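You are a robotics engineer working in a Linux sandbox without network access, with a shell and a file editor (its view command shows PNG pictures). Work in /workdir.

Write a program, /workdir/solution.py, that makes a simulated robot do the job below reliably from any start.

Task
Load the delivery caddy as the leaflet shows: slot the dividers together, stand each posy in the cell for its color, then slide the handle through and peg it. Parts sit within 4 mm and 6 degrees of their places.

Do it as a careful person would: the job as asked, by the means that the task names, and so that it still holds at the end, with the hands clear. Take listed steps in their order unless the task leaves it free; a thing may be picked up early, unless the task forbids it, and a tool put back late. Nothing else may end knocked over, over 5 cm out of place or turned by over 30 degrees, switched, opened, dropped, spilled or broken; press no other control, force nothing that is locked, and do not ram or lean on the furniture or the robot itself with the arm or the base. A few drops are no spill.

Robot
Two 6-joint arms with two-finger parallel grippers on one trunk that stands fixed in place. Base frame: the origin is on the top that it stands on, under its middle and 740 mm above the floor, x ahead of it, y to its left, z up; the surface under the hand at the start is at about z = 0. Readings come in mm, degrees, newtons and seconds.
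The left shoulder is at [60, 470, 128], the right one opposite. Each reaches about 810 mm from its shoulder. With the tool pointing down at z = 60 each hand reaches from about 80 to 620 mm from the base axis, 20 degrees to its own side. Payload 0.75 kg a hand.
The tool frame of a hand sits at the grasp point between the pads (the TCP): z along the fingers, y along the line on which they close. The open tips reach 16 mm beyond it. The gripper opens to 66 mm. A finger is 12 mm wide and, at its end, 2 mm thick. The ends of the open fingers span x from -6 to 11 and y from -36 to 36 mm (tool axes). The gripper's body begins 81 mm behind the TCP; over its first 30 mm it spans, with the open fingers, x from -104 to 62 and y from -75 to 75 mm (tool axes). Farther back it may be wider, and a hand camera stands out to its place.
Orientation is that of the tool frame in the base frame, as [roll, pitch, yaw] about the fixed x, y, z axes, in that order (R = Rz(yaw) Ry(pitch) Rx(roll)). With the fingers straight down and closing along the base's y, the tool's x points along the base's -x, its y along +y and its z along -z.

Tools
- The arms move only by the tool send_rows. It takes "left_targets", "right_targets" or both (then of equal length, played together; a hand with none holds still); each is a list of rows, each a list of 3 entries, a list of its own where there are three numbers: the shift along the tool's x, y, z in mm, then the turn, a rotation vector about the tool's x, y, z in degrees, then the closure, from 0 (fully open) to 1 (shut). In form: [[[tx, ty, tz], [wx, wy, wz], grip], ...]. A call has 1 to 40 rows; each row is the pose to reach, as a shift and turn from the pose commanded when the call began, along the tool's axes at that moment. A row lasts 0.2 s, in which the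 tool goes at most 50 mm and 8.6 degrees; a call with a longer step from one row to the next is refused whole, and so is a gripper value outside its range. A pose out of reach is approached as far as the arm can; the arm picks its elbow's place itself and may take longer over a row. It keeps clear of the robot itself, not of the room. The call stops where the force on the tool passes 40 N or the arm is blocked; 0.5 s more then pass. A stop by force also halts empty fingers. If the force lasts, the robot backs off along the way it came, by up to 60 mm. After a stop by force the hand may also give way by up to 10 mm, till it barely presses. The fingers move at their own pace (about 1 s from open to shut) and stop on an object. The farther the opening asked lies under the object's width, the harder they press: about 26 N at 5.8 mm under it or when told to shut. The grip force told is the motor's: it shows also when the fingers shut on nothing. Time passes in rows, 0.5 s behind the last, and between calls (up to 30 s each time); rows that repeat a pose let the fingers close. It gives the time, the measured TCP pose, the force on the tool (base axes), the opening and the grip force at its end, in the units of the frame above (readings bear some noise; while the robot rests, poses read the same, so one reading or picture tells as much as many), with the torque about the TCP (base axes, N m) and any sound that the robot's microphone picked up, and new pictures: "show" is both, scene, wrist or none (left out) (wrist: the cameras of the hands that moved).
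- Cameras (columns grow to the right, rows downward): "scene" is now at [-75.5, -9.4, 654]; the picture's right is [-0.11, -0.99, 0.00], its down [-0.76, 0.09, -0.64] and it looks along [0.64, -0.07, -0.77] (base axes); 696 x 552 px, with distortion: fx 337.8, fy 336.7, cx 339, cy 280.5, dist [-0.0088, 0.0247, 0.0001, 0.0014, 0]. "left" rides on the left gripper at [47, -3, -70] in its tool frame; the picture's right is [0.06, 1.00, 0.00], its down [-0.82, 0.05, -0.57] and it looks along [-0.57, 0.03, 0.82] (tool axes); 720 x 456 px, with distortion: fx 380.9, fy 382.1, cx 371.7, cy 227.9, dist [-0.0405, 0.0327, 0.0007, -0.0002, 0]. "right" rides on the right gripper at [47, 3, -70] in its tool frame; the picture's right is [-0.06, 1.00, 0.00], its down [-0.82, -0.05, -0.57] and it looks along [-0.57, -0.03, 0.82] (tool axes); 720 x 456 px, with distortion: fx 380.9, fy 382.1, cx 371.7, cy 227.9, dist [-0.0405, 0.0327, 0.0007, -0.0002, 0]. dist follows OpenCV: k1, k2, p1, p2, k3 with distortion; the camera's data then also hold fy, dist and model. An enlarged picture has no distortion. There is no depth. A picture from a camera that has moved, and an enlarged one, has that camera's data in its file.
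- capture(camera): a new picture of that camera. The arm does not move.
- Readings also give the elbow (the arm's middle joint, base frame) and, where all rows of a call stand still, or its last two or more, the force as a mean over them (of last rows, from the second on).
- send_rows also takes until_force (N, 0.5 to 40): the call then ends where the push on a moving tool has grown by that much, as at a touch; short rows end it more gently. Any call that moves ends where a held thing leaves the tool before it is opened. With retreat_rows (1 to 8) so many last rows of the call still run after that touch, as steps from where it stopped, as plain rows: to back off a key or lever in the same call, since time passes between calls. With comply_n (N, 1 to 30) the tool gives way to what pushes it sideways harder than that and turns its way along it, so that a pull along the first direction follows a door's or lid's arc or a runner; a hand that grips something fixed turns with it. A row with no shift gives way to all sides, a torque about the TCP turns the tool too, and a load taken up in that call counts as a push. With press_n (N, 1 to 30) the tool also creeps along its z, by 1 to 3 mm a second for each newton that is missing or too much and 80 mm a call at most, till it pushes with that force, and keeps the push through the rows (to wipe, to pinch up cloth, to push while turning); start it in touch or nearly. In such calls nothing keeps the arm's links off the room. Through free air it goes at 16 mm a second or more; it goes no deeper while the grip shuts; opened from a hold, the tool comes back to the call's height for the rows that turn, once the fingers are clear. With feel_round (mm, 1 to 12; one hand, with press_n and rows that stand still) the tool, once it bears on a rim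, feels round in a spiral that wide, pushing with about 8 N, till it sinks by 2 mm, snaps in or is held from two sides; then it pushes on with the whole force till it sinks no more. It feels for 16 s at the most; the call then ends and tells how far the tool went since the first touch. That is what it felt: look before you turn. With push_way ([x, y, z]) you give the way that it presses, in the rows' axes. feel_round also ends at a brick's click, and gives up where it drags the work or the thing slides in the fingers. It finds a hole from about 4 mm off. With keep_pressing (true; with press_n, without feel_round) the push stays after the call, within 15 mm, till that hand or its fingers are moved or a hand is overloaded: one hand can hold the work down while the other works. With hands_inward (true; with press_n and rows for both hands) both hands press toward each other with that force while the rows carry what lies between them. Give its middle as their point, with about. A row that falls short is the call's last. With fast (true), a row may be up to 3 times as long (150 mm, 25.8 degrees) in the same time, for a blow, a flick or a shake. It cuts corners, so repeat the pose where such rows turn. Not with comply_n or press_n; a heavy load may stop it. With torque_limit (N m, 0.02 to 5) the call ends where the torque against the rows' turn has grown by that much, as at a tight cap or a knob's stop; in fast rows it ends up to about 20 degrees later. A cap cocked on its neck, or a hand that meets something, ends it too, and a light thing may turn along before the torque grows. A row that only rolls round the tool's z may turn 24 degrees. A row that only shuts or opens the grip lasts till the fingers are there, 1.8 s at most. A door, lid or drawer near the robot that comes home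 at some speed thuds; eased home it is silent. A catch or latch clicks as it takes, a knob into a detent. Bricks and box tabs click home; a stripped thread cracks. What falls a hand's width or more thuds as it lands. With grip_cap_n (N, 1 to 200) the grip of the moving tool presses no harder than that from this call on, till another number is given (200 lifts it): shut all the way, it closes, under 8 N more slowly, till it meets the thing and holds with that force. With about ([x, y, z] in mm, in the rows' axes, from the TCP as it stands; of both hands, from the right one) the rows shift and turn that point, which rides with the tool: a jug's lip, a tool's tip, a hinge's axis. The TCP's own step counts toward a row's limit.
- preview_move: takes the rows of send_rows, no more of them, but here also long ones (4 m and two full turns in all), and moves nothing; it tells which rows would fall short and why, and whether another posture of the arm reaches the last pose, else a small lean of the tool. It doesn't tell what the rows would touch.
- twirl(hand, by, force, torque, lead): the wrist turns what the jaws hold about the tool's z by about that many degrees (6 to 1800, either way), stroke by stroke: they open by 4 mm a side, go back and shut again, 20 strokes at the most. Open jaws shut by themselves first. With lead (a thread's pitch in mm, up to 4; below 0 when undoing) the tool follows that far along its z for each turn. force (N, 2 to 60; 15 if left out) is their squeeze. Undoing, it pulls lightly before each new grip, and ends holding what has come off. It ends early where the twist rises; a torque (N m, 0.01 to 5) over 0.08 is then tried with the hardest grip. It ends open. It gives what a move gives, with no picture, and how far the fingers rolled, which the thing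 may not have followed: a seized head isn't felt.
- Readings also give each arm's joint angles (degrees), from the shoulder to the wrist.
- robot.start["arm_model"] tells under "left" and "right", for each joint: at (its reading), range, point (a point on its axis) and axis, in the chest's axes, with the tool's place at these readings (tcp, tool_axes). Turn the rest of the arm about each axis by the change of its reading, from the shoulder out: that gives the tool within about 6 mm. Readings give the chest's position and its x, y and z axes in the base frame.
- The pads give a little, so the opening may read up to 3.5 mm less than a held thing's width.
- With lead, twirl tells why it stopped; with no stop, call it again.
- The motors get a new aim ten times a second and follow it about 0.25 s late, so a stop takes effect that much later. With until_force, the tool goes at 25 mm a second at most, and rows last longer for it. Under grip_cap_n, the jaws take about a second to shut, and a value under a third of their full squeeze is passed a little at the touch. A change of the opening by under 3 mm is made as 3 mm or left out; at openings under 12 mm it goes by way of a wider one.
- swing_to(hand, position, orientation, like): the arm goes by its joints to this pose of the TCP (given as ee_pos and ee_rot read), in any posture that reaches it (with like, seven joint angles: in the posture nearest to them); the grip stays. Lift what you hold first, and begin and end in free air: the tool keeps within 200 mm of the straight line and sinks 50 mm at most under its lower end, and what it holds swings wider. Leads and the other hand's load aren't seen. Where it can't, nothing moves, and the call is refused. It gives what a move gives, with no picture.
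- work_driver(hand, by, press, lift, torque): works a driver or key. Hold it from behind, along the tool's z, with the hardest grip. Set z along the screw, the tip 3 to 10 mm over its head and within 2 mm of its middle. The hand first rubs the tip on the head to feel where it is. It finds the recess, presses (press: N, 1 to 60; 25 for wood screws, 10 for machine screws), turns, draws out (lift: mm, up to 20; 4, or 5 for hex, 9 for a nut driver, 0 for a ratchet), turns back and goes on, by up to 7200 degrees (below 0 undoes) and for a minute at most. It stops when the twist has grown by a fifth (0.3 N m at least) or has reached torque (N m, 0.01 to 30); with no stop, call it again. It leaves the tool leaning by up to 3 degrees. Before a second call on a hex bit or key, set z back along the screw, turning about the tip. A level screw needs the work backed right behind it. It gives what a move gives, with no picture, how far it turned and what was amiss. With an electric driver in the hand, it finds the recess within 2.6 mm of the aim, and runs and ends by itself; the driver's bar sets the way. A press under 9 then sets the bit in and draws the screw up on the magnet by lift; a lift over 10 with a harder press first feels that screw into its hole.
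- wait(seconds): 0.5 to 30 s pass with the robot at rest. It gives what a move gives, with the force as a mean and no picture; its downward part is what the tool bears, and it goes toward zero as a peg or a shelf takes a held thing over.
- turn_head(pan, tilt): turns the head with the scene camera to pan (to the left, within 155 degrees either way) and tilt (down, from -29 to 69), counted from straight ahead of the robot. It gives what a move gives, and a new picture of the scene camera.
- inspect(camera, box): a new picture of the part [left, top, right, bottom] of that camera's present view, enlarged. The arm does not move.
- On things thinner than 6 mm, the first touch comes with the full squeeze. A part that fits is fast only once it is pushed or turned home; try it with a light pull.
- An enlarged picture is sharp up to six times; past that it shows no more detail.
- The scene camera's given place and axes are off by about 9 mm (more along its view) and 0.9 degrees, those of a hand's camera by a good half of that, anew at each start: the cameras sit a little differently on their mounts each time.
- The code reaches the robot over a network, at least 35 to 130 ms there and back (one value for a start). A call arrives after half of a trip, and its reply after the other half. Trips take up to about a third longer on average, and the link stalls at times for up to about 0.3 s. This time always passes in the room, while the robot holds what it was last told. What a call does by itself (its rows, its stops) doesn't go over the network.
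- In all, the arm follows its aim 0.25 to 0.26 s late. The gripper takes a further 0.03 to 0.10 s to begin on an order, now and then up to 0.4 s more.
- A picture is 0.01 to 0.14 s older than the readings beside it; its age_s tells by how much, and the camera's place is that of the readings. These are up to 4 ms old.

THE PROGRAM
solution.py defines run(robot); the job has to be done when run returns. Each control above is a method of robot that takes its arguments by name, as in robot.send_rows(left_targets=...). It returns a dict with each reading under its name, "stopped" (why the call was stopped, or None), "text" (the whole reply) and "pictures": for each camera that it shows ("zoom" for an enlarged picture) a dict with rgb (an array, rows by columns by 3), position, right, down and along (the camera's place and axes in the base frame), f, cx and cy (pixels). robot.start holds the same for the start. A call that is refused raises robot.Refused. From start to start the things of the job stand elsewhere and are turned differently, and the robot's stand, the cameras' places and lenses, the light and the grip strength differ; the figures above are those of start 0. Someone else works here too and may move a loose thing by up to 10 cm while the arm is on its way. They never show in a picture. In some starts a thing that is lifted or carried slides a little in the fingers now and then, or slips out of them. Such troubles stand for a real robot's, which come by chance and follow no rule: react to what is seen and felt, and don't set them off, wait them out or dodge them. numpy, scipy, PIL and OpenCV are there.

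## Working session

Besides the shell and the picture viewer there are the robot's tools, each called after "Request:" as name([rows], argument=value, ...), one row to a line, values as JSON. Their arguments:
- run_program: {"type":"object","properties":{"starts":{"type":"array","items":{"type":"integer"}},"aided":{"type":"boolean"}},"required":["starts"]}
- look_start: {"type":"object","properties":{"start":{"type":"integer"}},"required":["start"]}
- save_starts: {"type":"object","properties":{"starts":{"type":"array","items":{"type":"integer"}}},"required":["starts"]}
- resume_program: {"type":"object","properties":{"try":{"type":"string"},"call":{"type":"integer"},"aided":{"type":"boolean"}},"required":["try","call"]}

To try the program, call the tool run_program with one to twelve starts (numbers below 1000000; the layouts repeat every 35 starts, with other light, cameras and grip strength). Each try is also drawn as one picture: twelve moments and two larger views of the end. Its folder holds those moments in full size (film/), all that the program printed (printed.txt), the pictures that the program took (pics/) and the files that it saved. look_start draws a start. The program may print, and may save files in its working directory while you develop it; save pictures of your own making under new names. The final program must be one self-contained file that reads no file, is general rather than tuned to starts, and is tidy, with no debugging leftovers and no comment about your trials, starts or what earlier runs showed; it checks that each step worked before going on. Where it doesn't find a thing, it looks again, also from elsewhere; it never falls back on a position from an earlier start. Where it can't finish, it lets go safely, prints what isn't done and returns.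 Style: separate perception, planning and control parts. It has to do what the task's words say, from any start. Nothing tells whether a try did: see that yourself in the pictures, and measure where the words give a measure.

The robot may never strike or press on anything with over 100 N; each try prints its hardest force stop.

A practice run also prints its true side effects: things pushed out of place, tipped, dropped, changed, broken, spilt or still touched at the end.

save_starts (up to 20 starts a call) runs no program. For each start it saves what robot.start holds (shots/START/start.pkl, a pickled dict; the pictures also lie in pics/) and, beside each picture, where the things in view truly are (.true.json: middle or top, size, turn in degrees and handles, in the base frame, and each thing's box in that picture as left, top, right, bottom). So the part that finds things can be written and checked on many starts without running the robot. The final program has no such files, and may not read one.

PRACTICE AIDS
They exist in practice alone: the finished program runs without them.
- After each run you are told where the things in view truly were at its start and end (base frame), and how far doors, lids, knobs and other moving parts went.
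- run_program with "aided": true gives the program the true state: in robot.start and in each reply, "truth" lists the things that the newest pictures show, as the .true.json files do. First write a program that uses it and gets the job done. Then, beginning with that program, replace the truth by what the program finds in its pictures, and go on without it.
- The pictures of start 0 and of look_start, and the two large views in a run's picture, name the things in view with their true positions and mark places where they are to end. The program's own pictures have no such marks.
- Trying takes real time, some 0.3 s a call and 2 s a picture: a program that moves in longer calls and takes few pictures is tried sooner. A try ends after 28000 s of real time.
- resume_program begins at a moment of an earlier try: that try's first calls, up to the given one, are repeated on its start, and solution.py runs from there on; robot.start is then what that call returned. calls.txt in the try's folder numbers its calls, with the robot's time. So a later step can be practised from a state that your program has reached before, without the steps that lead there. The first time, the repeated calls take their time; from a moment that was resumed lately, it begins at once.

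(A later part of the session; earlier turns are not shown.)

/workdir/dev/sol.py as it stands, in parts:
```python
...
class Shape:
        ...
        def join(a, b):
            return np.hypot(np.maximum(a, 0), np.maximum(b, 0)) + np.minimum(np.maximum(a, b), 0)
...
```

Request:
run_program(starts=[2049,2055,2056,2057,2058,2059,2060,2061,2062,2063,2064,2065])

```text
start 2049: the program ran to its end; ended at 819 s after 610 calls; force stops 0; side effects: none; picture: runs/047_start2049/film.png
truly, at the start (base frame, mm): delivery caddy middle [354.0, 84.0, 87.0], turned -86.0 degrees; long divider middle [395.0, 382.0, 28.0], turned -6.0 degrees; short divider middle [316.0, 354.0, 28.0], turned -6.0 degrees; short divider middle [466.0, 338.0, 28.0], turned -6.0 degrees; short divider middle [387.0, 310.0, 28.0], turned -6.0 degrees; table posy middle [292.0, -288.0, 62.0], turned 90.0 degrees; table posy middle [347.0, -184.0, 62.0], turned 73.0 degrees; table posy middle [558.0, -324.0, 62.0], turned -147.0 degrees; table posy middle [111.0, -109.0, 62.0], turned -137.0 degrees; table posy middle [56.0, -214.0, 62.0], turned 81.0 degrees; table posy middle [374.0, -288.0, 62.0], turned -82.0 degrees; table posy middle [461.0, -181.0, 62.0], turned 152.0 degrees; table posy middle [170.0, -279.0, 62.0], turned -129.0 degrees; handle bar middle [225.0, -38.0, 9.0], turned -81.0 degrees; handle peg middle [141.0, 42.0, 8.0], turned -116.0 degrees; handle peg middle [125.0, 267.0, 8.0], turned -150.0 degrees
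truly, at the end (base frame, mm): delivery caddy middle [351.0, 89.0, 87.0], turned -87.0 degrees; long divider middle [350.0, 88.0, 32.0], turned -87.0 degrees; short divider middle [351.0, 89.0, 32.0], turned 3.0 degrees; short divider middle [348.0, 152.0, 32.0], turned 3.0 degrees; short divider middle [353.0, 25.0, 32.0], turned 3.0 degrees; table posy middle [383.0, 119.0, 72.0], turned 61.0 degrees; table posy middle [383.0, 58.0, 72.0], turned 117.0 degrees; table posy middle [388.0, -5.0, 72.0], turned -157.0 degrees; table posy middle [381.0, 183.0, 72.0], turned 166.0 degrees; table posy middle [325.0, -7.0, 72.0], turned 154.0 degrees; table posy middle [316.0, 182.0, 72.0], turned -8.0 degrees; table posy middle [318.0, 119.0, 72.0], turned -175.0 degrees; table posy middle [320.0, 56.0, 72.0], turned -105.0 degrees; handle bar middle [352.0, 89.0, 151.0], turned -87.0 degrees; handle peg middle [345.0, 235.0, 157.0], turned 28.0 degrees; handle peg middle [359.0, -56.0, 157.0], turned -164.0 degrees
The caddy is loaded.

start 2055: the program ran to its end; ended at 755 s after 593 calls; force stops 0; side effects: none; picture: runs/047_start2055/film.png
truly, at the start (base frame, mm): delivery caddy middle [336.0, 51.0, 87.0], turned -85.0 degrees; long divider middle [431.0, 373.0, 28.0], turned -14.0 degrees; short divider middle [350.0, 357.0, 28.0], turned -14.0 degrees; short divider middle [495.0, 320.0, 28.0], turned -14.0 degrees; short divider middle [413.0, 303.0, 28.0], turned -14.0 degrees; table posy middle [96.0, -272.0, 62.0], turned 27.0 degrees; table posy middle [312.0, -151.0, 62.0], turned -115.0 degrees; table posy middle [619.0, -297.0, 62.0], turned -30.0 degrees; table posy middle [213.0, -287.0, 62.0], turned -78.0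 degrees; table posy middle [120.0, -171.0, 62.0], turned -50.0 degrees; table posy middle [454.0, -288.0, 62.0], turned -86.0 degrees; table posy middle [466.0, -197.0, 62.0], turned -9.0 degrees; table posy middle [334.0, -325.0, 62.0], turned -82.0 degrees; handle bar middle [220.0, 30.0, 9.0], turned -90.0 degrees; handle peg middle [176.0, 44.0, 8.0], turned 87.0 degrees; handle peg middle [86.0, 228.0, 8.0], turned 3.0 degrees
truly, at the end (base frame, mm): delivery caddy middle [336.0, 51.0, 87.0], turned -85.0 degrees; long divider middle [336.0, 51.0, 32.0], turned -85.0 degrees; short divider middle [336.0, 51.0, 32.0], turned 5.0 degrees; short divider middle [330.0, 114.0, 32.0], turned 5.0 degrees; short divider middle [341.0, -12.0, 32.0], turned 5.0 degrees; table posy middle [297.0, 142.0, 72.0], turned 102.0 degrees; table posy middle [371.0, 23.0, 72.0], turned -110.0 degrees; table posy middle [374.0, -39.0, 72.0], turned -55.0 degrees; table posy middle [314.0, -44.0, 72.0], turned -83.0 degrees; table posy middle [357.0, 147.0, 72.0], turned -125.0 degrees; table posy middle [365.0, 86.0, 72.0], turned -90.0 degrees; table posy middle [302.0, 79.0, 72.0], turned 35.0 degrees; table posy middle [309.0, 18.0, 72.0], turned -37.0 degrees; handle bar middle [336.0, 50.0, 151.0], turned -85.0 degrees; handle peg middle [348.0, -95.0, 157.0], turned -162.0 degrees; handle peg middle [323.0, 194.0, 157.0], turned 4.0 degrees
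The caddy is loaded.

start 2056: the program ran to its end; ended at 766 s after 574 calls; force stops 0; side effects: none; picture: runs/047_start2056/film.png
truly, at the start (base frame, mm): delivery caddy middle [345.0, 30.0, 87.0], turned -90.0 degrees; long divider middle [388.0, 340.0, 28.0], turned 0.0 degrees; short divider middle [313.0, 305.0, 28.0], turned 0.0 degrees; short divider middle [463.0, 304.0, 28.0], turned 0.0 degrees; short divider middle [388.0, 268.0, 28.0], turned 0.0 degrees; table posy middle [451.0, -296.0, 62.0], turned 118.0 degrees; table posy middle [473.0, 14.0, 62.0], turned -104.0 degrees; table posy middle [262.0, -225.0, 62.0], turned 167.0 degrees; table posy middle [101.0, -211.0, 62.0], turned -92.0 degrees; table posy middle [348.0, -308.0, 62.0], turned -157.0 degrees; table posy middle [433.0, -213.0, 62.0], turned 179.0 degrees; table posy middle [470.0, -84.0, 62.0], turned -33.0 degrees; table posy middle [199.0, -350.0, 62.0], turned 14.0 degrees; handle bar middle [146.0, 29.0, 9.0], turned -116.0 degrees; handle peg middle [299.0, 398.0, 8.0], turned 24.0 degrees; handle peg middle [437.0, 399.0, 8.0], turned -58.0 degrees
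truly, at the end (base frame, mm): delivery caddy middle [345.0, 30.0, 87.0], turned -90.0 degrees; long divider middle [345.0, 30.0, 32.0], turned -90.0 degrees; short divider middle [345.0, -34.0, 32.0], turned 0.0 degrees; short divider middle [345.0, 30.0, 32.0], turned 0.0 degrees; short divider middle [345.0, 93.0, 32.0], turned 0.0 degrees; table posy middle [313.0, 126.0, 72.0], turned -170.0 degrees; table posy middle [314.0, 61.0, 72.0], turned 15.0 degrees; table posy middle [377.0, -63.0, 72.0], turned 148.0 degrees; table posy middle [313.0, -65.0, 72.0], turned -83.0 degrees; table posy middle [377.0, 124.0, 72.0], turned -138.0 degrees; table posy middle [377.0, 61.0, 72.0], turned -142.0 degrees; table posy middle [376.0, 0.0, 72.0], turned -103.0 degrees; table posy middle [313.0, -1.0, 72.0], turned 64.0 degrees; handle bar middle [345.0, 29.0, 151.0], turned -90.0 degrees; handle peg middle [345.0, 174.0, 157.0], turned -1.0 degrees; handle peg middle [345.0, -116.0, 157.0], turned -164.0 degrees
The caddy is loaded.

start 2057: the program ran to its end; ended at 764 s after 567 calls; force stops 0; side effects: none; picture: runs/047_start2057/film.png
truly, at the start (base frame, mm): delivery caddy middle [345.0, 30.0, 87.0], turned -90.0 degrees; long divider middle [422.0, 355.0, 28.0], turned 0.0 degrees; short divider middle [347.0, 318.0, 28.0], turned 0.0 degrees; short divider middle [497.0, 319.0, 28.0], turned 0.0 degrees; short divider middle [422.0, 283.0, 28.0], turned 0.0 degrees; table posy middle [395.0, -199.0, 62.0], turned -70.0 degrees; table posy middle [290.0, -272.0, 62.0], turned 0.0 degrees; table posy middle [527.0, -421.0, 62.0], turned -177.0 degrees; table posy middle [127.0, -76.0, 62.0], turned 167.0 degrees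; table posy middle [291.0, -186.0, 62.0], turned -26.0 degrees; table posy middle [178.0, -187.0, 62.0], turned 74.0 degrees; table posy middle [468.0, -108.0, 62.0], turned 153.0 degrees; table posy middle [191.0, -295.0, 62.0], turned 134.0 degrees; handle bar middle [235.0, 51.0, 9.0], turned -87.0 degrees; handle peg middle [296.0, 203.0, 8.0], turned -117.0 degrees; handle peg middle [150.0, 63.0, 8.0], turned 35.0 degrees
truly, at the end (base frame, mm): delivery caddy middle [345.0, 30.0, 87.0], turned -90.0 degrees; long divider middle [345.0, 30.0, 32.0], turned -90.0 degrees; short divider middle [345.0, -34.0, 32.0], turned 0.0 degrees; short divider middle [346.0, 93.0, 32.0], turned 0.0 degrees; short divider middle [346.0, 30.0, 32.0], turned 0.0 degrees; table posy middle [315.0, 123.0, 72.0], turned -90.0 degrees; table posy middle [377.0, -1.0, 72.0], turned 10.0 degrees; table posy middle [314.0, 0.0, 72.0], turned -97.0 degrees; table posy middle [377.0, 124.0, 72.0], turned -173.0 degrees; table posy middle [315.0, -65.0, 72.0], turned -46.0 degrees; table posy middle [376.0, 61.0, 72.0], turned 104.0 degrees; table posy middle [314.0, 62.0, 72.0], turned 134.0 degrees; table posy middle [377.0, -64.0, 72.0], turned 124.0 degrees; handle bar middle [346.0, 29.0, 151.0], turned -90.0 degrees; handle peg middle [345.0, -117.0, 157.0], turned -166.0 degrees; handle peg middle [346.0, 174.0, 157.0], turned -2.0 degrees
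The caddy is loaded.

start 2058: the program ran to its end; ended at 784 s after 604 calls; force stops 0; side effects: none; picture: runs/047_start2058/film.png
truly, at the start (base frame, mm): delivery caddy middle [336.0, -19.0, 87.0], turned -89.0 degrees; long divider middle [400.0, 281.0, 28.0], turned 0.0 degrees; short divider middle [325.0, 245.0, 28.0], turned 0.0 degrees; short divider middle [475.0, 245.0, 28.0], turned 0.0 degrees; short divider middle [400.0, 209.0, 28.0], turned 0.0 degrees; table posy middle [406.0, -217.0, 62.0], turned -79.0 degrees; table posy middle [425.0, -367.0, 62.0], turned 167.0 degrees; table posy middle [570.0, -350.0, 62.0], turned -157.0 degrees; table posy middle [138.0, -138.0, 62.0], turned -53.0 degrees; table posy middle [334.0, -369.0, 62.0], turned 77.0 degrees; table posy middle [485.0, -260.0, 62.0], turned -90.0 degrees; table posy middle [463.0, -35.0, 62.0], turned -102.0 degrees; table posy middle [133.0, -291.0, 62.0], turned -84.0 degrees; handle bar middle [223.0, -70.0, 9.0], turned 95.0 degrees; handle peg middle [170.0, 150.0, 8.0], turned 47.0 degrees; handle peg middle [456.0, 341.0, 8.0], turned 45.0 degrees
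truly, at the end (base frame, mm): delivery caddy middle [336.0, -19.0, 87.0], turned -89.0 degrees; long divider middle [336.0, -19.0, 32.0], turned -89.0 degrees; short divider middle [337.0, -83.0, 32.0], turned 1.0 degrees; short divider middle [334.0, 45.0, 32.0], turned 1.0 degrees; short divider middle [337.0, -18.0, 32.0], turned 1.0 degrees; table posy middle [368.0, 13.0, 72.0], turned -61.0 degrees; table posy middle [369.0, -51.0, 72.0], turned 148.0 degrees; table posy middle [306.0, -50.0, 72.0], turned -146.0 degrees; table posy middle [307.0, -113.0, 72.0], turned -11.0 degrees; table posy middle [366.0, 76.0, 72.0], turned 89.0 degrees; table posy middle [303.0, 76.0, 72.0], turned -38.0 degrees; table posy middle [302.0, 11.0, 72.0], turned 8.0 degrees; table posy middle [369.0, -113.0, 72.0], turned -123.0 degrees; handle bar middle [336.0, -20.0, 151.0], turned 91.0 degrees; handle peg middle [333.0, 125.0, 157.0], turned 0.0 degrees; handle peg middle [339.0, -165.0, 157.0], turned 167.0 degrees
The caddy is loaded.

start 2059: the program ran to its end; ended at 853 s after 632 calls; force stops 0; side effects: none; picture: runs/047_start2059/film.png
truly, at the start (base frame, mm): delivery caddy middle [367.0, 70.0, 87.0], turned 86.0 degrees; long divider middle [400.0, 331.0, 28.0], turned 0.0 degrees; short divider middle [325.0, 295.0, 28.0], turned 0.0 degrees; short divider middle [475.0, 295.0, 28.0], turned 0.0 degrees; short divider middle [400.0, 259.0, 28.0], turned 0.0 degrees; table posy middle [155.0, -174.0, 62.0], turned -166.0 degrees; table posy middle [289.0, -203.0, 62.0], turned -73.0 degrees; table posy middle [601.0, -300.0, 62.0], turned -37.0 degrees; table posy middle [203.0, -318.0, 62.0], turned 106.0 degrees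; table posy middle [116.0, -56.0, 62.0], turned -8.0 degrees; table posy middle [380.0, -125.0, 62.0], turned -134.0 degrees; table posy middle [469.0, -307.0, 62.0], turned -170.0 degrees; table posy middle [397.0, -241.0, 62.0], turned 91.0 degrees; handle bar middle [204.0, 64.0, 9.0], turned -86.0 degrees; handle peg middle [116.0, 42.0, 8.0], turned -167.0 degrees; handle peg middle [332.0, 401.0, 8.0], turned 132.0 degrees
truly, at the end (base frame, mm): delivery caddy middle [329.0, 94.0, 87.0], turned 84.0 degrees; long divider middle [329.0, 94.0, 32.0], turned 84.0 degrees; short divider middle [322.0, 31.0, 32.0], turned -6.0 degrees; short divider middle [329.0, 93.0, 32.0], turned -6.0 degrees; short divider middle [336.0, 157.0, 32.0], turned 174.0 degrees; table posy middle [365.0, 123.0, 72.0], turned -153.0 degrees; table posy middle [357.0, 57.0, 72.0], turned -29.0 degrees; table posy middle [294.0, 66.0, 72.0], turned -33.0 degrees; table posy middle [286.0, 3.0, 72.0], turned 110.0 degrees; table posy middle [371.0, 185.0, 72.0], turned -4.0 degrees; table posy middle [309.0, 192.0, 72.0], turned -89.0 degrees; table posy middle [301.0, 130.0, 72.0], turned -126.0 degrees; table posy middle [350.0, -5.0, 72.0], turned 154.0 degrees; handle bar middle [330.0, 93.0, 151.0], turned -96.0 degrees; handle peg middle [313.0, -51.0, 157.0], turned -177.0 degrees; handle peg middle [345.0, 238.0, 157.0], turned 3.0 degrees
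Setback: the caddy has been moved.
The caddy is loaded.

start 2060: the program ran to its end; ended at 881 s after 627 calls; force stops 0; side effects: none; picture: runs/047_start2060/film.png
truly, at the start (base frame, mm): delivery caddy middle [376.0, 69.0, 87.0], turned -71.0 degrees; long divider middle [400.0, 331.0, 28.0], turned 0.0 degrees; short divider middle [325.0, 295.0, 28.0], turned 0.0 degrees; short divider middle [475.0, 295.0, 28.0], turned 0.0 degrees; short divider middle [400.0, 259.0, 28.0], turned 0.0 degrees; table posy middle [143.0, -330.0, 62.0], turned -123.0 degrees; table posy middle [160.0, -101.0, 62.0], turned 96.0 degrees; table posy middle [246.0, -356.0, 62.0], turned 88.0 degrees; table posy middle [210.0, -191.0, 62.0], turned 155.0 degrees; table posy middle [424.0, -201.0, 62.0], turned 60.0 degrees; table posy middle [551.0, -270.0, 62.0], turned 152.0 degrees; table posy middle [409.0, -285.0, 62.0], turned -67.0 degrees; table posy middle [310.0, -164.0, 62.0], turned 158.0 degrees; handle bar middle [228.0, 34.0, 9.0], turned -87.0 degrees; handle peg middle [186.0, 194.0, 8.0], turned 119.0 degrees; handle peg middle [479.0, 393.0, 8.0], turned -46.0 degrees
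truly, at the end (base frame, mm): delivery caddy middle [376.0, 68.0, 87.0], turned -71.0 degrees; long divider middle [376.0, 68.0, 32.0], turned -71.0 degrees; short divider middle [396.0, 8.0, 32.0], turned 19.0 degrees; short divider middle [376.0, 68.0, 32.0], turned 19.0 degrees; short divider middle [356.0, 128.0, 32.0], turned 19.0 degrees; table posy middle [393.0, 109.0, 72.0], turned -43.0 degrees; table posy middle [416.0, 50.0, 72.0], turned 104.0 degrees; table posy middle [356.0, 27.0, 72.0], turned 154.0 degrees; table posy middle [375.0, 168.0, 72.0], turned 113.0 degrees; table posy middle [379.0, -31.0, 72.0], turned 37.0 degrees; table posy middle [317.0, 148.0, 72.0], turned -119.0 degrees; table posy middle [334.0, 90.0, 72.0], turned -17.0 degrees; table posy middle [437.0, -11.0, 72.0], turned 164.0 degrees; handle bar middle [376.0, 68.0, 151.0], turned -71.0 degrees; handle peg middle [423.0, -69.0, 157.0], turned -33.0 degrees; handle peg middle [330.0, 206.0, 157.0], turned 17.0 degrees
Setback: the yellow posy of the front row is not in its place.
Setback: the peg is not where it was expected.
The caddy is loaded.

start 2061: the program ran to its end; ended at 774 s after 558 calls; force stops 0; side effects: none; picture: runs/047_start2061/film.png
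truly, at the start (base frame, mm): delivery caddy middle [351.0, 44.0, 87.0], turned -90.0 degrees; long divider middle [412.0, 343.0, 28.0], turned 2.0 degrees; short divider middle [338.0, 304.0, 28.0], turned 2.0 degrees; short divider middle [488.0, 309.0, 28.0], turned 2.0 degrees; short divider middle [415.0, 271.0, 28.0], turned 2.0 degrees; table posy middle [583.0, -265.0, 62.0], turned 105.0 degrees; table posy middle [166.0, -163.0, 62.0], turned -91.0 degrees; table posy middle [366.0, -259.0, 62.0], turned -16.0 degrees; table posy middle [137.0, 184.0, 62.0], turned 1.0 degrees; table posy middle [433.0, -178.0, 62.0], turned 110.0 degrees; table posy middle [489.0, -328.0, 62.0], turned 14.0 degrees; table posy middle [165.0, 101.0, 62.0], turned -55.0 degrees; table posy middle [241.0, -340.0, 62.0], turned -178.0 degrees; handle bar middle [234.0, -67.0, 9.0], turned -89.0 degrees; handle peg middle [366.0, 404.0, 8.0], turned -96.0 degrees; handle peg middle [481.0, 202.0, 8.0], turned 152.0 degrees
truly, at the end (base frame, mm): delivery caddy middle [351.0, 44.0, 87.0], turned -90.0 degrees; long divider middle [351.0, 44.0, 32.0], turned -90.0 degrees; short divider middle [351.0, -20.0, 32.0], turned 0.0 degrees; short divider middle [351.0, 107.0, 32.0], turned 0.0 degrees; short divider middle [351.0, 44.0, 32.0], turned 0.0 degrees; table posy middle [318.0, 138.0, 72.0], turned -176.0 degrees; table posy middle [318.0, 77.0, 72.0], turned -71.0 degrees; table posy middle [382.0, -50.0, 72.0], turned -37.0 degrees; table posy middle [381.0, 137.0, 72.0], turned 40.0 degrees; table posy middle [318.0, -50.0, 72.0], turned 61.0 degrees; table posy middle [383.0, 75.0, 72.0], turned 124.0 degrees; table posy middle [382.0, 12.0, 72.0], turned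 -46.0 degrees; table posy middle [319.0, 13.0, 72.0], turned -128.0 degrees; handle bar middle [351.0, 43.0, 151.0], turned -90.0 degrees; handle peg middle [352.0, 188.0, 157.0], turned 2.0 degrees; handle peg middle [350.0, -102.0, 157.0], turned -164.0 degrees
The caddy is loaded.

start 2062: the program ran to its end; ended at 840 s after 624 calls; force stops 0; side effects: none; picture: runs/047_start2062/film.png
truly, at the start (base frame, mm): delivery caddy middle [333.0, -54.0, 87.0], turned -94.0 degrees; long divider middle [467.0, 298.0, 28.0], turned -3.0 degrees; short divider middle [390.0, 266.0, 28.0], turned -3.0 degrees; short divider middle [540.0, 259.0, 28.0], turned -3.0 degrees; short divider middle [463.0, 226.0, 28.0], turned -3.0 degrees; table posy middle [447.0, -364.0, 62.0], turned -52.0 degrees; table posy middle [112.0, -88.0, 62.0], turned 116.0 degrees; table posy middle [598.0, -385.0, 62.0], turned -136.0 degrees; table posy middle [76.0, -222.0, 62.0], turned 158.0 degrees; table posy middle [176.0, -379.0, 62.0], turned -148.0 degrees; table posy middle [439.0, -282.0, 62.0], turned -97.0 degrees; table posy middle [465.0, -178.0, 62.0], turned -82.0 degrees; table posy middle [323.0, -273.0, 62.0], turned 111.0 degrees; handle bar middle [220.0, 163.0, 9.0], turned 1.0 degrees; handle peg middle [244.0, 323.0, 8.0], turned -160.0 degrees; handle peg middle [184.0, 51.0, 8.0], turned -166.0 degrees
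truly, at the end (base frame, mm): delivery caddy middle [333.0, -54.0, 87.0], turned -94.0 degrees; long divider middle [333.0, -54.0, 32.0], turned -94.0 degrees; short divider middle [329.0, -117.0, 32.0], turned 176.0 degrees; short divider middle [338.0, 10.0, 32.0], turned -4.0 degrees; short divider middle [334.0, -54.0, 32.0], turned -4.0 degrees; table posy middle [308.0, 42.0, 72.0], turned 63.0 degrees; table posy middle [363.0, -88.0, 72.0], turned 112.0 degrees; table posy middle [358.0, -149.0, 72.0], turned -149.0 degrees; table posy middle [371.0, 39.0, 72.0], turned 103.0 degrees; table posy middle [295.0, -146.0, 72.0], turned -121.0 degrees; table posy middle [367.0, -25.0, 72.0], turned -91.0 degrees; table posy middle [302.0, -22.0, 72.0], turned -127.0 degrees; table posy middle [299.0, -82.0, 72.0], turned 127.0 degrees; handle bar middle [333.0, -54.0, 151.0], turned 86.0 degrees; handle peg middle [322.0, -200.0, 157.0], turned 162.0 degrees; handle peg middle [344.0, 90.0, 157.0], turned -5.0 degrees
The caddy is loaded.

start 2063: the program ran to its end; ended at 855 s after 610 calls; force stops 0; side effects: none; picture: runs/047_start2063/film.png
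truly, at the start (base frame, mm): delivery caddy middle [352.0, 148.0, 87.0], turned 105.0 degrees; long divider middle [400.0, 431.0, 28.0], turned 0.0 degrees; short divider middle [325.0, 395.0, 28.0], turned 0.0 degrees; short divider middle [475.0, 395.0, 28.0], turned 0.0 degrees; short divider middle [400.0, 359.0, 28.0], turned 0.0 degrees; table posy middle [101.0, -56.0, 62.0], turned -62.0 degrees; table posy middle [196.0, -103.0, 62.0], turned 98.0 degrees; table posy middle [550.0, -200.0, 62.0], turned 143.0 degrees; table posy middle [97.0, 148.0, 62.0], turned 142.0 degrees; table posy middle [335.0, -164.0, 62.0], turned -106.0 degrees; table posy middle [429.0, -166.0, 62.0], turned -85.0 degrees; table posy middle [385.0, -73.0, 62.0], turned -59.0 degrees; table posy middle [119.0, -260.0, 62.0], turned -169.0 degrees; handle bar middle [202.0, 154.0, 9.0], turned -91.0 degrees; handle peg middle [285.0, 478.0, 8.0], turned -142.0 degrees; handle peg middle [234.0, 485.0, 8.0], turned 15.0 degrees
truly, at the end (base frame, mm): delivery caddy middle [352.0, 148.0, 87.0], turned 105.0 degrees; long divider middle [351.0, 148.0, 32.0], turned -76.0 degrees; short divider middle [351.0, 148.0, 32.0], turned 15.0 degrees; short divider middle [367.0, 86.0, 32.0], turned 14.0 degrees; short divider middle [336.0, 210.0, 32.0], turned -165.0 degrees; table posy middle [374.0, 186.0, 72.0], turned -78.0 degrees; table posy middle [390.0, 126.0, 72.0], turned 112.0 degrees; table posy middle [328.0, 109.0, 72.0], turned 167.0 degrees; table posy middle [357.0, 247.0, 72.0], turned -155.0 degrees; table posy middle [345.0, 49.0, 72.0], turned -83.0 degrees; table posy middle [296.0, 232.0, 72.0], turned -81.0 degrees; table posy middle [313.0, 170.0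, 72.0], turned -5.0 degrees; table posy middle [405.0, 64.0, 72.0], turned 168.0 degrees; handle bar middle [351.0, 147.0, 151.0], turned -76.0 degrees; handle peg middle [315.0, 287.0, 157.0], turned 7.0 degrees; handle peg middle [387.0, 6.0, 157.0], turned -116.0 degrees
The caddy is loaded.

start 2064: the program ran to its end; ended at 733 s after 568 calls; force stops 0; side effects: none; picture: runs/047_start2064/film.png
truly, at the start (base frame, mm): delivery caddy middle [343.0, 62.0, 87.0], turned -87.0 degrees; long divider middle [391.0, 344.0, 28.0], turned -5.0 degrees; short divider middle [313.0, 315.0, 28.0], turned -5.0 degrees; short divider middle [463.0, 302.0, 28.0], turned -5.0 degrees; short divider middle [385.0, 273.0, 28.0], turned -5.0 degrees; table posy middle [446.0, -284.0, 62.0], turned 42.0 degrees; table posy middle [432.0, -198.0, 62.0], turned 108.0 degrees; table posy middle [586.0, -313.0, 62.0], turned -106.0 degrees; table posy middle [113.0, 26.0, 62.0], turned -61.0 degrees; table posy middle [118.0, -233.0, 62.0], turned -5.0 degrees; table posy middle [475.0, -103.0, 62.0], turned 18.0 degrees; table posy middle [211.0, -232.0, 62.0], turned -61.0 degrees; table posy middle [306.0, -256.0, 62.0], turned -57.0 degrees; handle bar middle [176.0, 42.0, 9.0], turned -91.0 degrees; handle peg middle [218.0, 415.0, 8.0], turned 100.0 degrees; handle peg middle [140.0, 269.0, 8.0], turned 149.0 degrees
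truly, at the end (base frame, mm): delivery caddy middle [343.0, 62.0, 87.0], turned -87.0 degrees; long divider middle [342.0, 62.0, 32.0], turned -87.0 degrees; short divider middle [339.0, 125.0, 32.0], turned 3.0 degrees; short divider middle [346.0, -1.0, 32.0], turned 3.0 degrees; short divider middle [342.0, 63.0, 32.0], turned 3.0 degrees; table posy middle [372.0, 96.0, 72.0], turned 73.0 degrees; table posy middle [377.0, 33.0, 72.0], turned 121.0 degrees; table posy middle [313.0, 30.0, 72.0], turned -81.0 degrees; table posy middle [369.0, 158.0, 72.0], turned 52.0 degrees; table posy middle [317.0, -35.0, 72.0], turned 26.0 degrees; table posy middle [306.0, 155.0, 72.0], turned 21.0 degrees; table posy middle [309.0, 93.0, 72.0], turned -138.0 degrees; table posy middle [380.0, -29.0, 72.0], turned 177.0 degrees; handle bar middle [343.0, 62.0, 151.0], turned -87.0 degrees; handle peg middle [335.0, 206.0, 157.0], turned 14.0 degrees; handle peg middle [350.0, -83.0, 157.0], turned -164.0 degrees
The caddy is loaded.

start 2065: the program ran to its end; ended at 803 s after 593 calls; force stops 0; side effects: none; picture: runs/047_start2065/film.png
truly, at the start (base frame, mm): delivery caddy middle [317.0, 45.0, 87.0], turned -90.0 degrees; long divider middle [400.0, 331.0, 28.0], turned 0.0 degrees; short divider middle [325.0, 295.0, 28.0], turned 0.0 degrees; short divider middle [475.0, 295.0, 28.0], turned 0.0 degrees; short divider middle [400.0, 259.0, 28.0], turned 0.0 degrees; table posy middle [411.0, -278.0, 62.0], turned -80.0 degrees; table posy middle [241.0, -205.0, 62.0], turned 4.0 degrees; table posy middle [553.0, -358.0, 62.0], turned -85.0 degrees; table posy middle [103.0, -316.0, 62.0], turned -115.0 degrees; table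 posy middle [132.0, -151.0, 62.0], turned 69.0 degrees; table posy middle [310.0, -325.0, 62.0], turned 14.0 degrees; table posy middle [358.0, -179.0, 62.0], turned -118.0 degrees; table posy middle [223.0, -335.0, 62.0], turned -60.0 degrees; handle bar middle [200.0, 26.0, 9.0], turned -88.0 degrees; handle peg middle [263.0, 382.0, 8.0], turned 175.0 degrees; handle peg middle [457.0, 159.0, 8.0], turned 30.0 degrees
truly, at the end (base frame, mm): delivery caddy middle [317.0, 45.0, 87.0], turned -90.0 degrees; long divider middle [317.0, 45.0, 32.0], turned -90.0 degrees; short divider middle [316.0, -19.0, 32.0], turned 0.0 degrees; short divider middle [317.0, 109.0, 32.0], turned 0.0 degrees; short divider middle [316.0, 45.0, 32.0], turned 0.0 degrees; table posy middle [287.0, 142.0, 72.0], turned -19.0 degrees; table posy middle [350.0, 13.0, 72.0], turned 53.0 degrees; table posy middle [347.0, -48.0, 72.0], turned -84.0 degrees; table posy middle [286.0, -50.0, 72.0], turned -126.0 degrees; table posy middle [348.0, 140.0, 72.0], turned 119.0 degrees; table posy middle [350.0, 77.0, 72.0], turned 45.0 degrees; table posy middle [285.0, 76.0, 72.0], turned -99.0 degrees; table posy middle [285.0, 14.0, 72.0], turned -20.0 degrees; handle bar middle [317.0, 44.0, 151.0], turned -90.0 degrees; handle peg middle [316.0, 189.0, 157.0], turned -4.0 degrees; handle peg middle [317.0, -101.0, 157.0], turned 164.0 degrees
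The caddy is loaded.
```

```bash
cd /workdir; md5sum solution.py dev/v5_clean.py; cat dev/meas.py; cat > /tmp/r47.txt <<'E'
2049 351 89 -87|350 88 -87|351 89 3 348 152 3 353 25 3|383 119 383 58 388 -5 381 183 325 -7 316 182 318 119 320 56|352 89 -87|345 235 359 -56
2055 336 51 -85|336 51 -85|336 51 5 330 114 5 341 -12 5|297 142 371 23 374 -39 314 -44 357 147 365 86 302 79 309 18|336 50 -85|348 -95 323 194
2056 345 30 -90|345 30 -90|345 -34 0 345 30 0 345 93 0|313 126 314 61 377 -63 313 -65 377 124 377 61 376 0 313 -1|345 29 -90|345 174 345 -116
2057 345 30 -90|345 30 -90|345 -34 0 346 93 0 346 30 0|315 123 377 -1 314 0 377 124 315 -65 376 61 314 62 377 -64|346 29 -90|345 -117 346 174
2058 336 -19 -89|336 -19 -89|337 -83 1 334 45 1 337 -18 1|368 13 369 -51 306 -50 307 -113 366 76 303 76 302 11 369 -113|336 -20 91|333 125 339 -165
2059 329 94 84|329 94 84|322 31 -6 329 93 -6 336 157 174|365 123 357 57 294 66 286 3 371 185 309 192 301 130 350 -5|330 93 -96|313 -51 345 238
2060 376 68 -71|376 68 -71|396 8 19 376 68 19 356 128 19|393 109 416 50 356 27 375 168 379 -31 317 148 334 90 437 -11|376 68 -71|423 -69 330 206
2061 351 44 -90|351 44 -90|351 -20 0 351 107 0 351 44 0|318 138 318 77 382 -50 381 137 318 -50 383 75 382 12 319 13|351 43 -90|352 188 350 -102
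2062 333 -54 -94|333 -54 -94|329 -117 176 338 10 -4 334 -54 -4|308 42 363 -88 358 -149 371 39 295 -146 367 -25 302 -22 299 -82|333 -54 86|322 -200 344 90
2063 352 148 105|351 148 -76|351 148 15 367 86 14 336 210 -165|374 186 390 126 328 109 357 247 345 49 296 232 313 170 405 64|351 147 -76|315 287 387 6
2064 343 62 -87|342 62 -87|339 125 3 346 -1 3 342 63 3|372 96 377 33 313 30 369 158 317 -35 306 155 309 93 380 -29|343 62 -87|335 206 350 -83
2065 317 45 -90|317 45 -90|316 -19 0 317 109 0 316 45 0|287 142 350 13 347 -48 286 -50 348 140 350 77 285 76 285 14|317 44 -90|316 189 317 -101
E
python3 dev/meas.py < /tmp/r47.txt; ls -d runs/047*
```

```text
795696005d77adf5ac27353321352bdf  solution.py
795696005d77adf5ac27353321352bdf  dev/v5_clean.py
"""lines: start  caddy x y yaw | long x y yaw | 3 shorts x y yaw | 8 posies x y | bar x y yaw | 2 pegs x y"""
import sys,numpy as np
COL='pink white purple yellow yellow pink white purple'.split()
CELLS=[(c,(i-1.5)*63,y) for row,y in (('yellow pink white purple',31.5),('pink white purple yellow',-31.5)) for i,c in enumerate(row.split())]
for l in sys.stdin:
    v=list(map(float,l.replace('|',' ').split())); n=int(v[0]); c=np.array(v[1:3]); yaw=v[3]-180*(v[3]>0); a=np.radians(yaw)
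    R=np.array([[np.cos(a),np.sin(a)],[-np.sin(a),np.cos(a)]]); loc=lambda p:R@(np.array(p[:2])-c); turn=lambda t,w:abs((t-yaw-w+90)%180-90)
    D=np.reshape(v[4:16],(4,3)); P=np.reshape(v[16:32],(8,2)); B=v[32:35]; G=np.reshape(v[35:39],(2,2)); N=np.linalg.norm
    div=[N(loc(D[0]))]+[N(p-(x,0)) for p,x in zip(sorted(map(loc,D[1:]),key=lambda p:p[0]),(-63,0,63))]
    best=[min((N(loc(p)-(x,y)),i) for i,(k,x,y) in enumerate(CELLS) if k==col) for p,col in zip(P,COL)]
    peg=[N(p-(x,0)) for p,x in zip(sorted(map(loc,G),key=lambda p:p[0]),(-146,146))]
    ang=max([turn(D[0,2],0),turn(B[2],0)]+[turn(d[2],90) for d in D[1:]]); worst=max(div+peg+[b[0] for b in best]+[N(loc(B))])
    print(n,f'div {max(div):.1f} posy {max(best)[0]:.1f} bar {N(loc(B)):.1f} peg {max(peg):.1f} turn {ang:.0f}','OK' if worst<4 and ang<6 and len({b[1] for b in best})==8 else 'BAD',' bar x',loc(B)[0].round(1))
2049 div 1.7 posy 4.0 bar 1.0 peg 1.7 turn 0 BAD  bar x 0.1
2055 div 0.6 posy 2.3 bar 1.0 peg 2.5 turn 0 OK  bar x 1.0
2056 div 1.0 posy 1.6 bar 1.0 peg 2.0 turn 0 OK  bar x 1.0
2057 div 1.0 posy 2.1 bar 1.4 peg 2.2 turn 0 OK  bar x 1.0
2058 div 1.4 posy 2.2 bar 1.0 peg 2.0 turn 0 OK  bar x 1.0
2059 div 1.0 posy 2.4 bar 1.4 peg 1.4 turn 0 OK  bar x 0.9
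2060 div 0.7 posy 3.2 bar 0.0 peg 1.5 turn 0 OK  bar x 0.0
2061 div 1.0 posy 2.1 bar 1.0 peg 2.2 turn 0 OK  bar x 1.0
2062 div 1.3 posy 2.4 bar 0.0 peg 1.8 turn 0 OK  bar x 0.0
2063 div 1.7 posy 2.1 bar 1.4 peg 3.0 turn 1 OK  bar x 0.7
2064 div 1.4 posy 1.8 bar 0.0 peg 1.8 turn 0 OK  bar x 0.0
2065 div 1.4 posy 2.9 bar 1.0 peg 2.2 turn 0 OK  bar x 1.0
runs/047_start2049
runs/047_start2055
runs/047_start2056
runs/047_start2057
runs/047_start2058
runs/047_start2059
runs/047_start2060
runs/047_start2061
runs/047_start2062
runs/047_start2063
runs/047_start2064
runs/047_start2065
```

```bash
cd /workdir; ls runs/047_start2049; cat runs/047_start2049/printed.txt; ls runs/047_start2049/pics | wc -l; ls runs/047_start2049/film; cat > dev/meas2.py <<'E'
import sys,numpy as np
COL='pink white purple yellow yellow pink white purple'.split()
CELLS=[(c,(i-1.5)*63,y) for row,y in (('yellow pink white purple',31.5),('pink white purple yellow',-31.5)) for i,c in enumerate(row.split())]
A=[]
for l in sys.stdin:
    v=list(map(float,l.replace('|',' ').split())); n=int(v[0]); c=np.array(v[1:3]); yaw=v[3]-180*(v[3]>0); a=np.radians(yaw)
    R=np.array([[np.cos(a),np.sin(a)],[-np.sin(a),np.cos(a)]]); loc=lambda p:R@(np.array(p[:2])-c)
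    P=np.reshape(v[16:32],(8,2)); N=np.linalg.norm
    e=np.zeros((8,2))
    for p,col in zip(P,COL):
        d,i=min((N(loc(p)-(x,y)),i) for i,(k,x,y) in enumerate(CELLS) if k==col); e[i]=loc(p)-CELLS[i][1:]
    A.append(e); print(n,' | '.join(f'{a:4.1f} {b:4.1f}' for a,b in e))
A=np.array(A); print('mean',' | '.join(f'{a:4.1f} {b:4.1f}' for a,b in A.mean(0))); print('sd  ',' | '.join(f'{a:4.1f} {b:4.1f}' for a,b in A.std(0)))
E
python3 dev/meas2.py < /tmp/r47.txt; wc -l dev/src/*.py
```

```text
calls.txt
film
film.png
pics
printed.txt
solution.py
The caddy is loaded.
492
00_0s.png
01_56s.png
02_93s.png
03_159s.png
04_208s.png
05_279s.png
06_358s.png
07_470s.png
08_578s.png
09_667s.png
10_746s.png
11_819s.png
2049  2.2  3.4 |  3.2  2.0 |  1.1 -1.2 |  1.3  0.5 | -0.2  1.4 | -0.2  0.1 | -0.2 -1.2 |  0.0  0.5
2055  0.7 -2.2 | -0.8  0.4 | -0.6  0.9 | -1.5 -1.5 |  0.4  0.6 |  0.6  0.1 | -1.0  1.7 | -1.8  1.3
2056  0.5  0.5 |  0.5  0.5 | -1.5 -0.5 | -1.5  0.5 | -1.5 -0.5 |  0.5  0.5 | -0.5 -0.5 |  0.5 -0.5
2057  0.5  0.5 |  0.5 -0.5 | -0.5  0.5 | -0.5  0.5 |  1.5  1.5 | -0.5  0.5 | -1.5  0.5 |  0.5  1.5
2058  0.0  0.2 |  0.1  1.1 |  1.1  0.9 |  0.1 -0.1 | -1.1  0.2 |  0.9 -2.0 | -1.0  1.0 | -1.0  0.9
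2059 -0.4  0.8 | -1.1  1.3 |  2.4  0.2 |  1.8 -0.3 | -0.9  1.4 | -1.4 -0.1 |  0.0 -0.4 |  0.5 -1.8
2060 -0.4  0.1 | -1.7 -2.1 | -1.5  0.5 |  0.1  0.5 | -0.4  1.8 | -3.0 -1.0 |  0.8 -0.8 |  0.1  2.1
2061  1.5 -1.5 |  0.5  0.5 |  0.5 -0.5 | -0.5 -0.5 |  0.5 -1.5 | -1.5 -1.5 | -0.5 -0.5 | -0.5 -1.5
2062 -0.9 -0.1 |  0.2  0.4 |  0.3  0.8 | -1.5  0.1 |  0.5 -0.1 |  1.7 -1.7 | -1.2 -0.5 | -0.1  0.0
2063  0.2 -1.0 |  0.5 -0.4 | -0.4 -0.5 |  0.4 -2.0 | -1.1 -0.9 |  0.2 -0.5 | -0.0 -1.8 | -0.7 -0.9
2064 -0.0 -0.5 | -0.9 -0.8 | -0.8  0.9 | -1.7  0.7 | -0.3 -0.6 | -1.2 -0.8 | -1.1 -0.1 |  1.0  0.5
2065 -0.5 -0.5 | -0.5  1.5 |  0.5  1.5 | -1.5 -1.5 | -2.5  1.5 |  0.5 -0.5 | -0.5 -0.5 |  0.5  0.5
mean  0.3 -0.0 |  0.0  0.3 |  0.1  0.3 | -0.4 -0.3 | -0.4  0.4 | -0.3 -0.6 | -0.6 -0.3 | -0.1  0.2
sd    0.8  1.3 |  1.2  1.1 |  1.1  0.8 |  1.1  0.9 |  1.0  1.1 |  1.2  0.8 |  0.6  0.9 |  0.8  1.1
   219 dev/src/a_geometry.py
   137 dev/src/b_kit.py
   138 dev/src/c_robot.py
   216 dev/src/d_vision.py
    47 dev/src/e_calib.py
    67 dev/src/f_detect.py
   136 dev/src/f_find.py
   265 dev/src/f_scene.py
   443 dev/src/g_plan.py
   249 dev/src/h_control.py
   346 dev/src/i_job.py
  2263 total
```

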